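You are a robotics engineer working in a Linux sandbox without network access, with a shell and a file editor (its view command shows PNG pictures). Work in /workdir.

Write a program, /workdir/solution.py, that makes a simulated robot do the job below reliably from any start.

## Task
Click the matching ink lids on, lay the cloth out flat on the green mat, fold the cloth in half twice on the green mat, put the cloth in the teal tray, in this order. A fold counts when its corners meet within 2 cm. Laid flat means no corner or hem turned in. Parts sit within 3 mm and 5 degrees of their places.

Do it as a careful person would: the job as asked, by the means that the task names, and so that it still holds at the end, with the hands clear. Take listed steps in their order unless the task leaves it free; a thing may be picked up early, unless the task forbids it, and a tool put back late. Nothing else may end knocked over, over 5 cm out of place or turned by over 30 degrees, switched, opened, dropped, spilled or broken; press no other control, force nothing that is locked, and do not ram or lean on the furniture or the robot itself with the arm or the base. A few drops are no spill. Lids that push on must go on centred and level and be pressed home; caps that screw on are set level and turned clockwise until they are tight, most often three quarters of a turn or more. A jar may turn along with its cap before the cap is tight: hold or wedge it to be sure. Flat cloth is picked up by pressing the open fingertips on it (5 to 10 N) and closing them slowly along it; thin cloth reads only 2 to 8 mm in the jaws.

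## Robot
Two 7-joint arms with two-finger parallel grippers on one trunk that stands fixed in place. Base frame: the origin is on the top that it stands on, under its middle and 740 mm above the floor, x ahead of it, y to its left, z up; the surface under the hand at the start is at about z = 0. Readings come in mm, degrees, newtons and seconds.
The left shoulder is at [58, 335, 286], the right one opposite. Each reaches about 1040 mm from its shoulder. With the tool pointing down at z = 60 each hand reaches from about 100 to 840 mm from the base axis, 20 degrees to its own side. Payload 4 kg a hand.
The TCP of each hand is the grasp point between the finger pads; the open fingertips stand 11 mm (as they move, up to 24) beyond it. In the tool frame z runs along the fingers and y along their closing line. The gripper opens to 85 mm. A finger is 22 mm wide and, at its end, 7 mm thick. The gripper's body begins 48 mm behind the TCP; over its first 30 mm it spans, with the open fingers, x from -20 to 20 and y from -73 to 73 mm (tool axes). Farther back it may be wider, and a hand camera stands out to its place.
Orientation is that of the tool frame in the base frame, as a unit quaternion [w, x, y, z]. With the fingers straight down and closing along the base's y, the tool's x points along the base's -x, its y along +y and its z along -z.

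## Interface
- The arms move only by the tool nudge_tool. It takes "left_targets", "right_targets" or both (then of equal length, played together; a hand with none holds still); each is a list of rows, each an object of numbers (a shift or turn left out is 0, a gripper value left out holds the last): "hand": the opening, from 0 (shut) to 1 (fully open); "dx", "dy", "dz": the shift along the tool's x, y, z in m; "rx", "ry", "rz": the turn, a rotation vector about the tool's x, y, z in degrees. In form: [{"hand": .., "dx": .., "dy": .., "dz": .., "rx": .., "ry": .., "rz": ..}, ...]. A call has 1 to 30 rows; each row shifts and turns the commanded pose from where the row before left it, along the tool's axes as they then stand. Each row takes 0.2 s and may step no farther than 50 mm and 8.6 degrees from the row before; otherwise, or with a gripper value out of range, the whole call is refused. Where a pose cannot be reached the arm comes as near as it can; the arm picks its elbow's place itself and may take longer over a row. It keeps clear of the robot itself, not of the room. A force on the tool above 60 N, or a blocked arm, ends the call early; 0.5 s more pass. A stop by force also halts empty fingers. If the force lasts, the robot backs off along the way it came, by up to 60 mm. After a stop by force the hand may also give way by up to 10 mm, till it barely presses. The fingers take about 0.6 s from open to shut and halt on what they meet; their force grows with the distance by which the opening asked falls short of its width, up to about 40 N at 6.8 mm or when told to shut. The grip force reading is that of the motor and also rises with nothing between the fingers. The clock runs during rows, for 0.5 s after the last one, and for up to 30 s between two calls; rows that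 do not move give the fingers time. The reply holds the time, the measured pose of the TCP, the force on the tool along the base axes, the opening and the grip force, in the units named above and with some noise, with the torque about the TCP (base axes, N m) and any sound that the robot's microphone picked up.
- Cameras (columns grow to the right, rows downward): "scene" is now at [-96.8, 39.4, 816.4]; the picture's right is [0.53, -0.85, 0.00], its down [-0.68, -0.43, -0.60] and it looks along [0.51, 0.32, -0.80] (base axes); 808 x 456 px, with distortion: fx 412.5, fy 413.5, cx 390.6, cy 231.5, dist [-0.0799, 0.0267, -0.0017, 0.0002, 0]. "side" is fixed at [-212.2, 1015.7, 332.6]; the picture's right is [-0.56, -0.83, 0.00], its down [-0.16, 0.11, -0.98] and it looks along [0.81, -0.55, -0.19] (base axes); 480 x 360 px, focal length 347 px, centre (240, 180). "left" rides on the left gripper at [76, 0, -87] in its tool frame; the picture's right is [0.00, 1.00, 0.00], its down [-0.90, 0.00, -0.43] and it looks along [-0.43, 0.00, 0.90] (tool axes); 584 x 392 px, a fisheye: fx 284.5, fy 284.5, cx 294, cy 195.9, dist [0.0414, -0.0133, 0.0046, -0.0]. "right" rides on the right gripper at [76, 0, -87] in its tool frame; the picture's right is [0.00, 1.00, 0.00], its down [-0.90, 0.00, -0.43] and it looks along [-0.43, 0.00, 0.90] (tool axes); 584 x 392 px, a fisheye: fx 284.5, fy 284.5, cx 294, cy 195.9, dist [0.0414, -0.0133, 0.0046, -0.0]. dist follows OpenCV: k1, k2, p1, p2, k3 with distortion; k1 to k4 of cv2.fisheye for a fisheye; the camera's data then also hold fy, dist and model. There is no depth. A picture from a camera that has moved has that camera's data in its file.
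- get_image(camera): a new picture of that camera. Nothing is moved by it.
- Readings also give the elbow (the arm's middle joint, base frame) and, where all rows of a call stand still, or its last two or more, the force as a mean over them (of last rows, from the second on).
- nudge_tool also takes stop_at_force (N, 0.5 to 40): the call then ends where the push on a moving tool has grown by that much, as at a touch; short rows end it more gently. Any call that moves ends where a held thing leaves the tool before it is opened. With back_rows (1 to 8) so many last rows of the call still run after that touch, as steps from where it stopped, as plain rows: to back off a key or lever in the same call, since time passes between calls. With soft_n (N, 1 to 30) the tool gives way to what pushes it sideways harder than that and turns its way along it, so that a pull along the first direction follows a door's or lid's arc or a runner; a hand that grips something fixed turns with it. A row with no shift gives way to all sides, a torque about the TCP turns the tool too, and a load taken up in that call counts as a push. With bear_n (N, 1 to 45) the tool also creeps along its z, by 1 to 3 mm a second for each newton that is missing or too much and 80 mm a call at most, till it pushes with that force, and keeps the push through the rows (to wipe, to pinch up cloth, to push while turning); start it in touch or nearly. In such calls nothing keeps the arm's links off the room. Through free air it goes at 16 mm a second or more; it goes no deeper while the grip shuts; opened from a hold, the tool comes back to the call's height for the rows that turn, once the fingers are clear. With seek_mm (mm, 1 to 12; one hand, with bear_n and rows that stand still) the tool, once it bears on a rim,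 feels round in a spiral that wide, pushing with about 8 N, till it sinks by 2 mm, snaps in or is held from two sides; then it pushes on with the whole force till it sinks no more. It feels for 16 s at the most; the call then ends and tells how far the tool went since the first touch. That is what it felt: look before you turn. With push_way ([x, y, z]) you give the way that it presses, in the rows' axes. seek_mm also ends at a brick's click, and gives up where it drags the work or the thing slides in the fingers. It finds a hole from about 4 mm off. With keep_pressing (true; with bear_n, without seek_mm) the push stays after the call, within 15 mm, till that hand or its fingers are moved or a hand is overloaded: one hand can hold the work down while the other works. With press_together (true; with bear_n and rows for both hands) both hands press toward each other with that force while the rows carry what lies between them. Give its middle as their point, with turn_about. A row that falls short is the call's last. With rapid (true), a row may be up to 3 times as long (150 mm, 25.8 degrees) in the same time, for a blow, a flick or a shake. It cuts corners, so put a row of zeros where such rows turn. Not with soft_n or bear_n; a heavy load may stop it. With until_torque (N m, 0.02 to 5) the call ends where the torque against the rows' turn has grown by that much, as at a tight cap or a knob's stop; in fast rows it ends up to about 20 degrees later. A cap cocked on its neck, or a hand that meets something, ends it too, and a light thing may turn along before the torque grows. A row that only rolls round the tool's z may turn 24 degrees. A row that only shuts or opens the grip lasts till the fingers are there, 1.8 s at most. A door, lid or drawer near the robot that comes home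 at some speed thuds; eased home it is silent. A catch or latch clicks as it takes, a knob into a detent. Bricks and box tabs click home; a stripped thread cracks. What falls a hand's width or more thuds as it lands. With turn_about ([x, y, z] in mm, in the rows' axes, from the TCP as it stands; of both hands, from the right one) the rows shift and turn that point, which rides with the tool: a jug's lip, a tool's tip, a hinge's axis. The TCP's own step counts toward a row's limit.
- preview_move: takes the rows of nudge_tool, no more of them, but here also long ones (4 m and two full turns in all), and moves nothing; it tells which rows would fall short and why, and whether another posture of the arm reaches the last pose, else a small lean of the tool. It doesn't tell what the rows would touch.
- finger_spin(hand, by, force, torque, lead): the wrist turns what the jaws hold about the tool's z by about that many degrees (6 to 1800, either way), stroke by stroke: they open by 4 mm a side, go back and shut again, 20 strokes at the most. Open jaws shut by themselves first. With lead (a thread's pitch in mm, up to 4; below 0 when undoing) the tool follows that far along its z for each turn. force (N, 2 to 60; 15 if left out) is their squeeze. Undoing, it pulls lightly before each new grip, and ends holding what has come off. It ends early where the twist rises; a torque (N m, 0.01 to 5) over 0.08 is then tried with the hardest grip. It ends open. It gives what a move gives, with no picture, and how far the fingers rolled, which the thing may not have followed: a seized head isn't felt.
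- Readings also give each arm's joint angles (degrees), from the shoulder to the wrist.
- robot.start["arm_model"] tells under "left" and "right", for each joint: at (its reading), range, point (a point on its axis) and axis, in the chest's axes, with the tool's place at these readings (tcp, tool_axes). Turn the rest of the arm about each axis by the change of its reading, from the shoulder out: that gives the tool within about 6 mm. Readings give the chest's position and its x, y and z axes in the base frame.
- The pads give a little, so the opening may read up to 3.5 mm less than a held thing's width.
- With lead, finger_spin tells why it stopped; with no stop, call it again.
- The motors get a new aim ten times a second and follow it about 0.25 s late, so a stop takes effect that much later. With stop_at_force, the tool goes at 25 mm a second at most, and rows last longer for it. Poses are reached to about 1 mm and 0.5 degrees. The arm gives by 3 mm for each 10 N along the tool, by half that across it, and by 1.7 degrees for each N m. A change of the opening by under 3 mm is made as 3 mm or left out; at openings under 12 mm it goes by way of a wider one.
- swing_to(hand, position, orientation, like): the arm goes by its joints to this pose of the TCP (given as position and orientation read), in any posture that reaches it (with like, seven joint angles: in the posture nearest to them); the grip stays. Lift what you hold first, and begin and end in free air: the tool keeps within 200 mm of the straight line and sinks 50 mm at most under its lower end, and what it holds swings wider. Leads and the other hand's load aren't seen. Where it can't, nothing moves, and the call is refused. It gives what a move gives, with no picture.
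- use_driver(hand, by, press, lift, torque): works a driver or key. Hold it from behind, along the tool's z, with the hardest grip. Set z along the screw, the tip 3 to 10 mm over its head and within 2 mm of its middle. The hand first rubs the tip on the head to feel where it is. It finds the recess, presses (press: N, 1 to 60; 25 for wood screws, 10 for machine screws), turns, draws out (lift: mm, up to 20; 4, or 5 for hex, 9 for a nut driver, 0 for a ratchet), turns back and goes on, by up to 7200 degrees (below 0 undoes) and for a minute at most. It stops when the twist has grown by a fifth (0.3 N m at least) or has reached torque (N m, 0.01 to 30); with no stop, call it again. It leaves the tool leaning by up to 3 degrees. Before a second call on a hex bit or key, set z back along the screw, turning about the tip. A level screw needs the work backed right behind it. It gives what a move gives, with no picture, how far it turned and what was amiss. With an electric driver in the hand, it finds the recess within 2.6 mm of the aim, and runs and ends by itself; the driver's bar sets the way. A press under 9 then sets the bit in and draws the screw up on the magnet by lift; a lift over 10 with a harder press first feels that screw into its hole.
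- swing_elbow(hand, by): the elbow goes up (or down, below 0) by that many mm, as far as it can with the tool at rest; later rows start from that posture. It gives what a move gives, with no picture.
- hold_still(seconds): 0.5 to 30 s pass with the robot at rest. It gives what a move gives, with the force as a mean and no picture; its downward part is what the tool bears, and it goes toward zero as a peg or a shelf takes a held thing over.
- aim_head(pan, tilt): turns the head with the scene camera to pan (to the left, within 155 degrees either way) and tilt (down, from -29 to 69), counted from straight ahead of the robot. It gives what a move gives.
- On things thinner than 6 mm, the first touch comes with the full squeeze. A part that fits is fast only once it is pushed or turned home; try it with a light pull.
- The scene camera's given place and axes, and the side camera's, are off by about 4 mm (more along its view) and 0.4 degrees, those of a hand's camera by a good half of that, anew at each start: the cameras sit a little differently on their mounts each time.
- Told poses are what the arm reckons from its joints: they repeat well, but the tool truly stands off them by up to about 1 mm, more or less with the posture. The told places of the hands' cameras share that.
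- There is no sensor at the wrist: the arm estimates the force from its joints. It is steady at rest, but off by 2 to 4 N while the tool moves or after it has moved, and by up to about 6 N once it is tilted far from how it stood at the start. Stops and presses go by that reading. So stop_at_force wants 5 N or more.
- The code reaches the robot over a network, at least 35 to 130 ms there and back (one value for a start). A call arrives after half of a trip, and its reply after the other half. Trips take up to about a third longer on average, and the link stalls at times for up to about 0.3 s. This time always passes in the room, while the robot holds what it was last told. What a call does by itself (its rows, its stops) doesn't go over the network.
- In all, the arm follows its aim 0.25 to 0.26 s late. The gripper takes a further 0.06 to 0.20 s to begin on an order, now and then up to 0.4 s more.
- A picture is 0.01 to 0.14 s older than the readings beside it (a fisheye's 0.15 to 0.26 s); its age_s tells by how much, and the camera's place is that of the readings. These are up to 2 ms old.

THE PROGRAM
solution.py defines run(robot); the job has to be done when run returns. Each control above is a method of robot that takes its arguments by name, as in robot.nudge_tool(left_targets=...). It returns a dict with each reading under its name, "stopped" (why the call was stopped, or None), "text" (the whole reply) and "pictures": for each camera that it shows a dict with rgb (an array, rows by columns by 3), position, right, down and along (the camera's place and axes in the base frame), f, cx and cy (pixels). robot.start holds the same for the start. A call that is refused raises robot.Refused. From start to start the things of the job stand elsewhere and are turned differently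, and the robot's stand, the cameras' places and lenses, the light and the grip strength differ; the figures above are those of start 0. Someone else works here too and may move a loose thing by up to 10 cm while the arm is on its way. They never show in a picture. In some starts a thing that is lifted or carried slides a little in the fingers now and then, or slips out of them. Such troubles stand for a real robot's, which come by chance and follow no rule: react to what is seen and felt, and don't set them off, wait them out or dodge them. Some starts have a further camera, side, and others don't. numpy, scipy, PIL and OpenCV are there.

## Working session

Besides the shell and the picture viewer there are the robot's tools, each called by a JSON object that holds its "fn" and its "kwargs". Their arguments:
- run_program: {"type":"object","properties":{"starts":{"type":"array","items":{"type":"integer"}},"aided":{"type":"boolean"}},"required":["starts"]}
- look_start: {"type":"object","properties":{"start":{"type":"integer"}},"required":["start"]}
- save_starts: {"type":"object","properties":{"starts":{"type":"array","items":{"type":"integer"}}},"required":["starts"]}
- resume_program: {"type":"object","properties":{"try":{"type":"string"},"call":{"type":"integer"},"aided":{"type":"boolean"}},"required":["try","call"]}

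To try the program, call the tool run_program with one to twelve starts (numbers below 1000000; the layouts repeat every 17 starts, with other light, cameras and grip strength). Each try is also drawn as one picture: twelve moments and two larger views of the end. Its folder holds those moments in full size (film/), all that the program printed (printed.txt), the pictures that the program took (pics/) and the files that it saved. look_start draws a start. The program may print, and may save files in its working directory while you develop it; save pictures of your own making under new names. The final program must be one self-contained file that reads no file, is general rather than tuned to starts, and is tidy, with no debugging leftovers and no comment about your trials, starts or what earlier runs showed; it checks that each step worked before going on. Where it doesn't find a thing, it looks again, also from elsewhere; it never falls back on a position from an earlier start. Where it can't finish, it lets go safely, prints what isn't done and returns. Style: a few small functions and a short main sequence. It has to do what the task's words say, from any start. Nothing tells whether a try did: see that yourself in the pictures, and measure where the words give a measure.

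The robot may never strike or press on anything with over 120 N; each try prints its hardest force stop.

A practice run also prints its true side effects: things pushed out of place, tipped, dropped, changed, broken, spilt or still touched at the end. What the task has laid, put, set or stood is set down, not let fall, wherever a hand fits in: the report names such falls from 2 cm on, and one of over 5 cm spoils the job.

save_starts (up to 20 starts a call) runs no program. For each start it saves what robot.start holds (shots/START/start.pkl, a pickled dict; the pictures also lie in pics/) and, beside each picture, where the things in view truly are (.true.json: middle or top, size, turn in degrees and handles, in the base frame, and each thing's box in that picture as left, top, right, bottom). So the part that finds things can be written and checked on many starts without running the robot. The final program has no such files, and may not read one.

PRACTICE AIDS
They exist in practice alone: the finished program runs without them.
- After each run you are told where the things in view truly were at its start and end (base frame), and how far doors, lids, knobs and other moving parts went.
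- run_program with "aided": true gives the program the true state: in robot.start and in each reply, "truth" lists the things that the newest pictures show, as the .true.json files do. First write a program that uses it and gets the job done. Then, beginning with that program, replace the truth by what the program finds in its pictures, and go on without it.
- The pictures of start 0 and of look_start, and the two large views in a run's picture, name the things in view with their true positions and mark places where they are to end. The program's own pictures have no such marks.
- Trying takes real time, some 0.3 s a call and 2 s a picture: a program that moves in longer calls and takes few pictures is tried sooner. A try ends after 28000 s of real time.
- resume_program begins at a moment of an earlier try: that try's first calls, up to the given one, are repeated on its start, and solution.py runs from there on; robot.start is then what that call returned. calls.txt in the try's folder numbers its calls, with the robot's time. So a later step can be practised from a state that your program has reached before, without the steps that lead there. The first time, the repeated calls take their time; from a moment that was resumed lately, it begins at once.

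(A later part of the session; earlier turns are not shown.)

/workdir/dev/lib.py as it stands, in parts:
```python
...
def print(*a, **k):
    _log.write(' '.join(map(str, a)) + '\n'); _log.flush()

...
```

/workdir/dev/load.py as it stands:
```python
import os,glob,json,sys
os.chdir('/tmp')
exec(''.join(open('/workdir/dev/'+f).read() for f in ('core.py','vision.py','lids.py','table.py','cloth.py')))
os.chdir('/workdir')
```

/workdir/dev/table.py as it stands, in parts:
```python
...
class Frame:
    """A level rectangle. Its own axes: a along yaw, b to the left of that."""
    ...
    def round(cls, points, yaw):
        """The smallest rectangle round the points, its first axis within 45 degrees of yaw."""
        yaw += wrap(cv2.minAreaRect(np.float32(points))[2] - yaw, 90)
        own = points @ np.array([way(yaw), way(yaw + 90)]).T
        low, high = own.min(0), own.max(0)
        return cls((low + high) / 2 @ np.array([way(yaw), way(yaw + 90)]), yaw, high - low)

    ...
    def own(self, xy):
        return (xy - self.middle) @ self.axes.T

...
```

View /tmp/a.png

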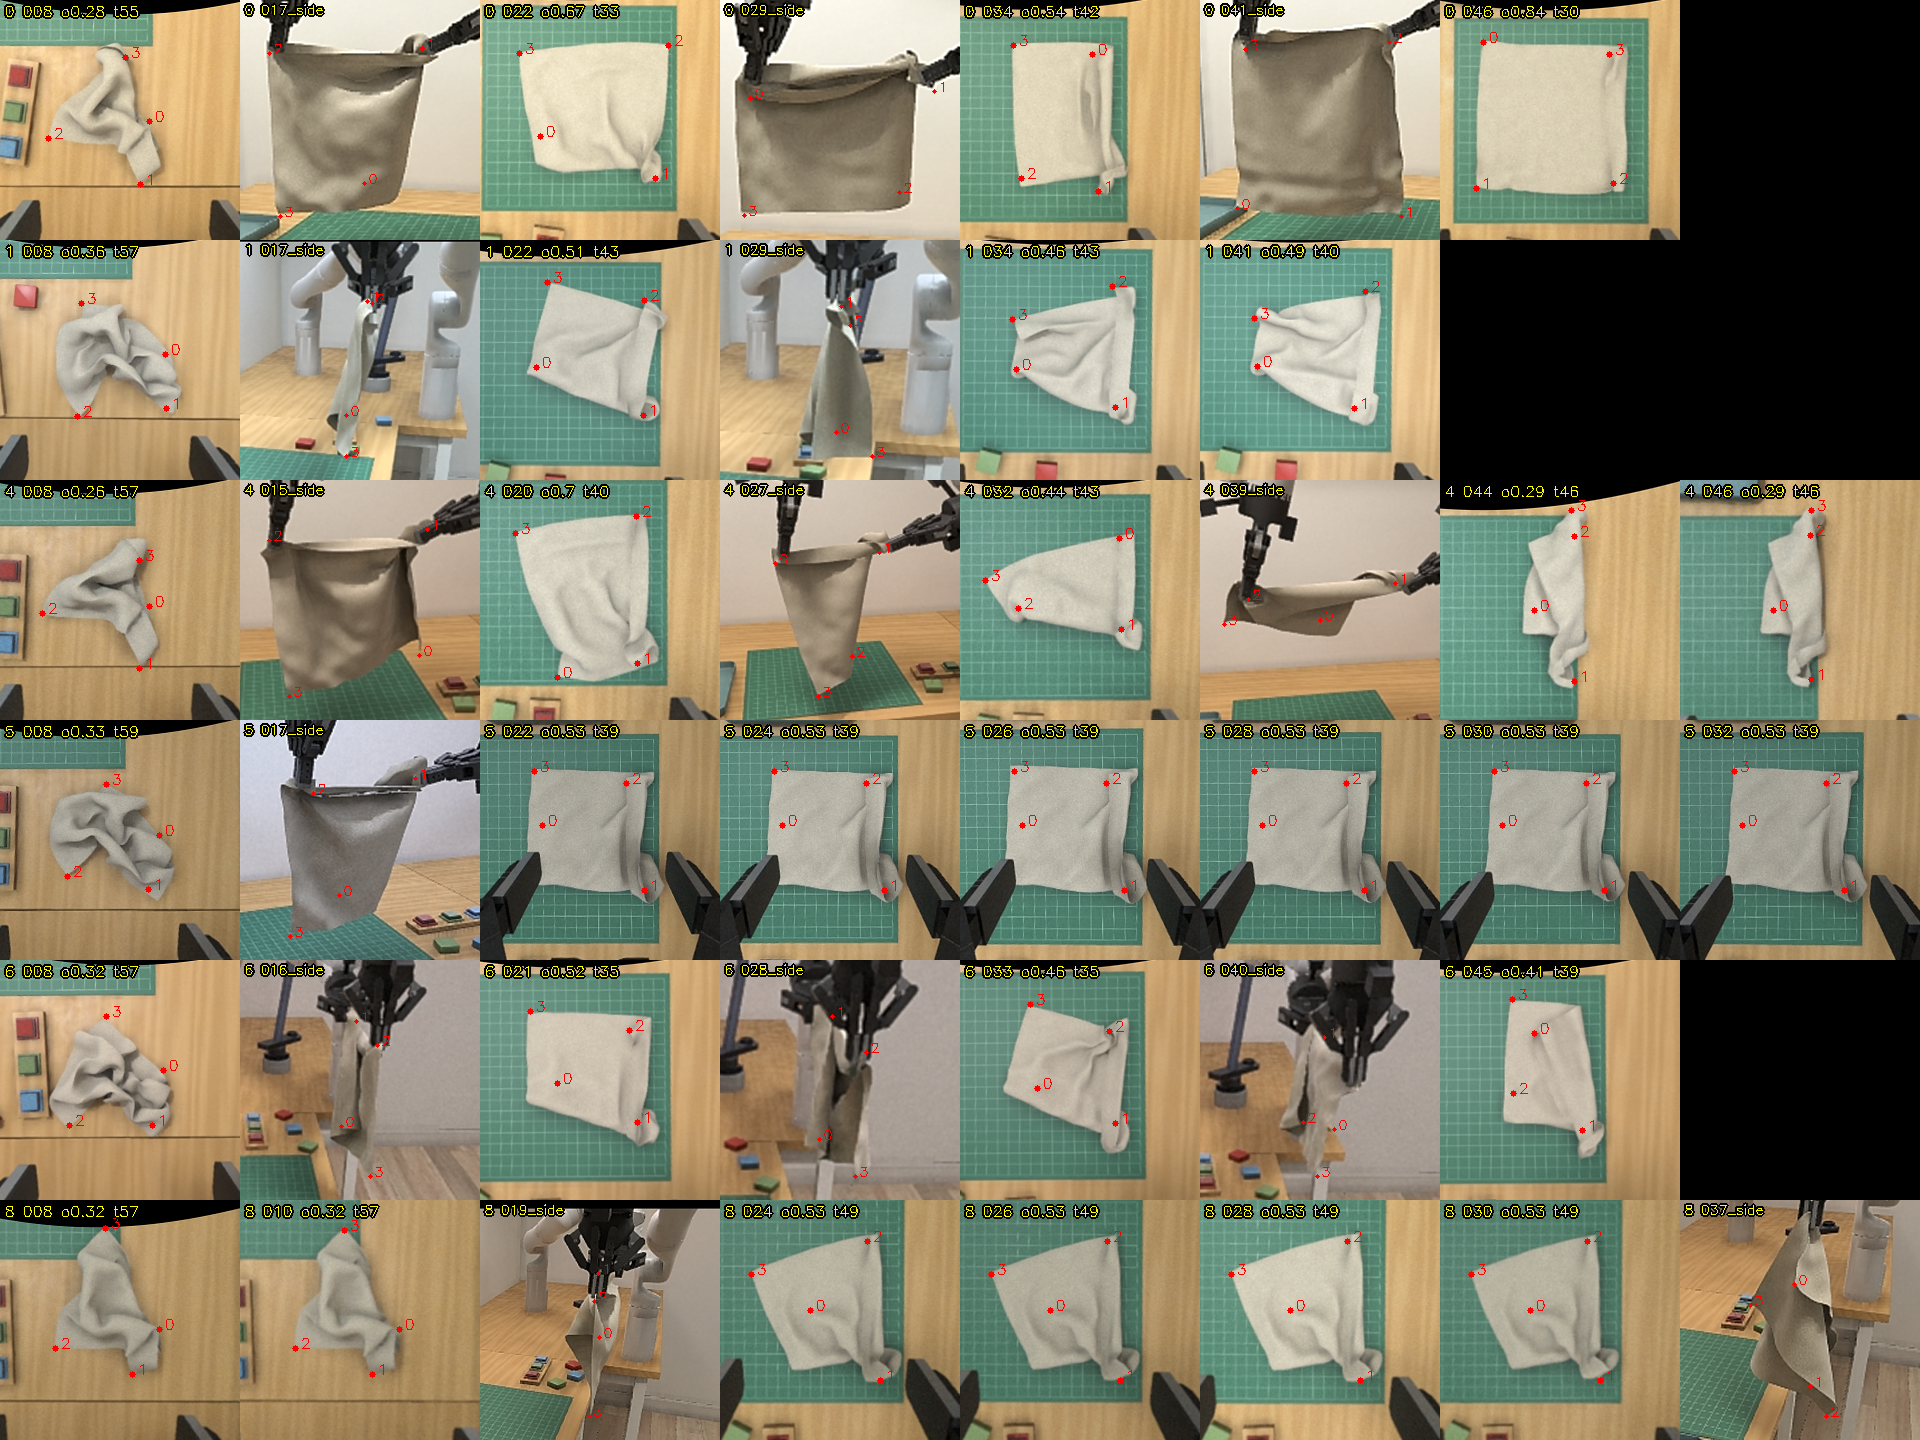

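```bash
cd /workdir; cat > /tmp/t.py <<'E'
exec(open('/workdir/dev/load.py').read())
for s in (5,11,16,0,6):
    print('start',s)
    for f in sorted(glob.glob(f'runs/036_start{s}/look*'))[3:9]:
        cam,T,r=pickle.load(open(f,'rb')); mat=Frame(T['green mat']['top'][:2],45,(380,360))
        e=np.array(r['right_elbow']); p=np.array(r['right_position'])
        print('  ',f[-16:],'elbow',mat.own(e[:2]).round(),e[2],'tcp',mat.own(p[:2]).round(),p[2],r['right_joint angles'], '| L', r['left_elbow'], r['left_joint angles'])
S=pickle.load(open('shots/0/start.pkl','rb'))
for j in S['arm_model']['right']['joints'] if 'joints' in S['arm_model']['right'] else S['arm_model']['right'].items(): print(j)
ims=[]
for s in (2,9,10):
    cam,T,r=pickle.load(open(f'runs/036_start{s}/look006_left.pkl','rb')); ims.append(cam['rgb'][:,:,::-1])
cv2.imwrite('/tmp/a.png',np.hstack(ims))
E
python3 /tmp/t.py; grep -h -o "'[^']*\(leant\|meet\|out of reach\)[^']*'" runs/036_*/log.txt | cut -c1-150 | sed 's/[0-9.]\+/N/g' | sort | uniq -c
```

```text
start 5
   look008_left.pkl elbow [-998. -155.] 706.1 tcp [-740. -249.] 244.4 [46.1, 3.0, 21.8, 116.1, -1.3, 61.3, -3.8] | L [226.0, 292.9, 671.1] [14.6, 24.1, -19.4, 79.4, 18.1, 76.6, -81.7]
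   look017_side.pkl elbow [-651.   15.] 391.9 tcp [-124.  235.] 341.8 [70.2, 76.1, -56.8, 22.5, 126.9, 45.4, -76.3] | L [278.0, 608.0, 514.9] [-50.0, 57.9, -87.3, 25.7, 76.1, 111.2, -23.2]
   look022_left.pkl elbow [-704. -366.] 456.0 tcp [-342. -173.] 156.2 [12.6, 67.1, -79.5, 78.5, 87.2, 69.8, -56.3] | L [410.1, 502.0, 443.0] [-24.6, 69.0, -82.0, 40.5, 82.7, 93.7, -59.7]
   look024_left.pkl elbow [-705. -366.] 458.0 tcp [-356. -163.] 152.5 [12.5, 66.8, -79.7, 79.8, 85.1, 70.3, -56.6] | L [409.0, 501.9, 448.0] [-24.6, 68.2, -81.6, 40.9, 81.8, 94.0, -59.9]
   look026_left.pkl elbow [-709. -366.] 464.0 tcp [-373. -155.] 151.8 [12.2, 65.8, -79.8, 82.0, 83.7, 70.9, -58.1] | L [404.9, 503.8, 453.0] [-25.2, 67.4, -81.0, 41.9, 80.6, 94.2, -60.4]
   look028_left.pkl elbow [-709. -366.] 465.8 tcp [-386. -144.] 149.4 [12.2, 65.5, -80.1, 83.5, 82.0, 71.1, -58.6] | L [401.9, 502.9, 458.9] [-25.2, 66.5, -80.4, 42.2, 79.6, 94.2, -60.5]
start 11
   look008_left.pkl elbow [-949. -156.] 706.0 tcp [-689. -250.] 245.2 [46.3, 2.9, 22.1, 116.1, -1.3, 61.2, -3.4] | L [217.9, 283.9, 673.1] [18.2, 23.4, -22.9, 81.0, 19.1, 77.4, -88.5]
   look016_side.pkl elbow [-598.  -42.] 446.2 tcp [-105.  175.] 350.1 [62.4, 68.5, -67.3, 27.8, 105.9, 56.1, -53.7] | L [284.9, 583.9, 535.0] [-46.7, 54.6, -78.4, 32.7, 60.8, 113.2, -33.9]
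   look021_left.pkl elbow [-651. -367.] 451.9 tcp [-304. -173.] 156.8 [12.7, 67.6, -81.4, 76.5, 84.0, 73.8, -52.9] | L [393.1, 495.9, 482.9] [-25.1, 62.9, -69.0, 46.3, 62.5, 91.6, -62.7]
   look023_left.pkl elbow [-653. -366.] 455.0 tcp [-319. -162.] 154.5 [12.5, 67.2, -81.6, 78.1, 82.2, 74.3, -53.4] | L [392.1, 493.1, 487.0] [-24.7, 62.3, -68.5, 45.6, 61.6, 92.1, -62.3]
   look025_left.pkl elbow [-654. -367.] 457.0 tcp [-334. -150.] 151.5 [12.4, 66.8, -81.8, 80.0, 80.5, 74.5, -54.4] | L [386.8, 494.1, 492.9] [-25.1, 61.3, -68.0, 46.5, 60.6, 92.2, -62.5]
   look027_left.pkl elbow [-656. -367.] 459.8 tcp [-351. -137.] 147.8 [12.4, 66.4, -82.1, 82.5, 79.2, 74.5, -56.0] | L [386.9, 490.1, 496.8] [-24.7, 60.7, -67.6, 46.3, 59.8, 92.6, -62.5]
start 16
   look008_left.pkl elbow [-998. -207.] 705.9 tcp [-739. -300.] 243.4 [44.3, 3.1, 20.1, 116.2, -1.2, 60.9, -3.7] | L [165.9, 287.9, 691.0] [24.5, 15.7, -1.5, 90.1, 10.6, 71.3, -73.7]
   look019_left.pkl elbow [-998. -207.] 705.9 tcp [-739. -300.] 243.3 [44.3, 3.1, 20.0, 116.2, -1.3, 60.9, -3.7] | L [-11.9, 336.9, 699.8] [0.9, -9.7, -4.0, 131.4, 9.3, 51.8, -55.3]
   look028_side.pkl elbow [-728.   69.] 417.9 tcp [-144.  205.] 343.7 [88.6, 71.0, 48.3, 25.8, 12.1, 28.7, -59.6] | L [262.9, 619.0, 516.0] [-53.0, 57.8, -87.6, 27.8, 75.8, 108.0, -21.2]
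   look033_left.pkl elbow [-695. -364.] 493.8 tcp [-330. -184.] 156.2 [19.9, 61.1, -67.0, 74.5, 76.4, 62.8, -55.1] | L [389.6, 538.1, 443.9] [-30.6, 68.7, -82.2, 43.6, 78.7, 94.4, -56.9]
   look035_left.pkl elbow [-698. -365.] 499.2 tcp [-350. -169.] 152.6 [19.7, 60.3, -67.4, 77.2, 74.4, 62.9, -55.6] | L [386.9, 536.1, 452.1] [-30.6, 67.6, -81.5, 44.5, 77.4, 94.5, -57.6]
   look037_left.pkl elbow [-702. -365.] 504.1 tcp [-366. -160.] 149.6 [19.5, 59.6, -67.5, 79.2, 73.2, 62.9, -56.5] | L [382.7, 539.0, 457.0] [-31.3, 66.9, -81.2, 45.6, 76.4, 94.5, -58.0]
start 0
   look008_left.pkl elbow [-997. -154.] 705.9 tcp [-740. -250.] 243.4 [51.0, 3.1, 27.1, 116.3, -1.7, 61.0, -3.1] | L [219.0, 284.1, 673.1] [17.9, 23.3, -14.2, 79.7, 15.8, 75.8, -79.7]
   look017_side.pkl elbow [-715.   71.] 466.9 tcp [-136.  175.] 349.5 [81.8, 64.0, 40.3, 29.5, -3.5, 32.2, -35.6] | L [313.9, 510.0, 569.0] [-34.3, 47.9, -10.8, 25.7, 11.9, 95.1, -14.9]
   look022_left.pkl elbow [-998. -154.] 706.1 tcp [-741. -253.] 249.2 [49.9, 2.9, 26.5, 115.3, -1.3, 62.4, -2.5] | L [279.9, 393.0, 639.0] [-14.5, 33.1, -10.5, 50.8, 12.1, 88.5, -38.3]
   look029_side.pkl elbow [-714.   71.] 467.0 tcp [-136.  176.] 349.1 [81.6, 63.9, 39.2, 29.4, -2.3, 32.0, -36.0] | L [310.1, 504.9, 576.0] [-34.0, 46.6, -8.1, 28.6, 9.2, 92.6, -14.5]
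   look034_left.pkl elbow [-998. -155.] 706.1 tcp [-739. -252.] 247.2 [47.8, 3.1, 24.0, 115.5, -1.4, 61.9, -3.0] | L [281.9, 382.9, 640.1] [-12.2, 32.9, -5.7, 51.0, 9.6, 88.0, -36.8]
   look041_side.pkl elbow [-713.   65.] 471.0 tcp [-134.  177.] 351.0 [80.8, 63.4, 34.3, 30.0, 6.0, 30.8, -40.3] | L [321.8, 507.8, 562.2] [-33.2, 49.0, -6.2, 23.0, 7.9, 97.3, -13.8]
start 6
   look008_left.pkl elbow [-1000.  -156.] 705.9 tcp [-740. -249.] 244.0 [47.0, 2.8, 22.7, 116.4, -1.3, 60.8, -3.5] | L [224.9, 289.9, 670.8] [15.4, 24.1, -19.6, 79.5, 18.4, 76.5, -83.0]
   look016_side.pkl elbow [-702.   81.] 426.9 tcp [-125.  238.] 342.5 [81.5, 70.2, 19.3, 24.9, 55.4, 28.8, -77.0] | L [280.9, 606.0, 514.0] [-49.5, 58.0, -86.9, 24.4, 74.8, 113.6, -23.1]
   look021_left.pkl elbow [-1009.  -178.] 704.9 tcp [-741. -253.] 243.1 [-5.8, 4.7, -32.6, 115.2, 2.9, 60.4, -8.0] | L [313.1, 519.1, 564.1] [-34.7, 49.5, -83.3, 51.0, 63.6, 105.4, -62.7]
   look028_side.pkl elbow [-696.   74.] 425.3 tcp [-126.  241.] 345.5 [80.2, 70.4, 11.6, 22.9, 61.4, 31.5, -76.4] | L [275.1, 604.1, 521.9] [-50.1, 56.7, -79.6, 26.1, 67.9, 110.2, -23.3]
   look033_left.pkl elbow [-1010.  -181.] 705.0 tcp [-741. -247.] 244.0 [-8.8, 5.0, -36.9, 115.0, 3.3, 60.8, -9.7] | L [314.1, 519.0, 562.9] [-34.7, 49.7, -83.3, 50.5, 63.0, 105.4, -62.6]
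   look040_side.pkl elbow [-701.   59.] 457.0 tcp [-149.  241.] 349.1 [78.8, 66.0, -0.5, 26.6, 63.7, 36.3, -69.6] | L [277.1, 598.2, 527.9] [-49.3, 55.7, -73.3, 25.2, 64.2, 105.2, -21.2]
('at', [46.98, 24.96, -0.79, 86.86, 0.33, 68.22, 132.17])
('range', [[-175.0, 175.0], [-126.0, 126.0], [-175.0, 175.0], [2.0, 145.0], [-175.0, 175.0], [-117.0, 117.0], [-175.0, 175.0]])
('point', [[60.0, -330.0, -128.3], [63.9, -333.7, 0.0], [129.1, -273.1, 190.8], [185.0, -203.9, 381.5], [310.2, -56.2, 304.1], [376.1, 16.8, 264.8], [375.8, 16.9, 97.3]])
('axis', [[0.0, 0.0, 1.0], [-0.7312, 0.6822, 0.0], [-0.2878, -0.3085, -0.9066], [-0.7396, 0.673, 0.0058], [-0.6233, -0.6881, 0.3716], [-0.741, 0.6715, 0.0005], [0.0008, 0.0001, 1.0]])
('slides', [False, False, False, False, False, False, False])
('tcp', [375.7, 16.9, -44.7])
('tool_axes', [[-1.0, 0.0002, 0.0008], [0.0002, 1.0, -0.0001], [-0.0008, -0.0001, -1.0]])
      9 'right hand out of reach, approached as far as the arm can: row N (row N: the arm would meet the other arm; short by N mm and N degrees)'
     42 'the right upper arm leant on something, up to N N'
```

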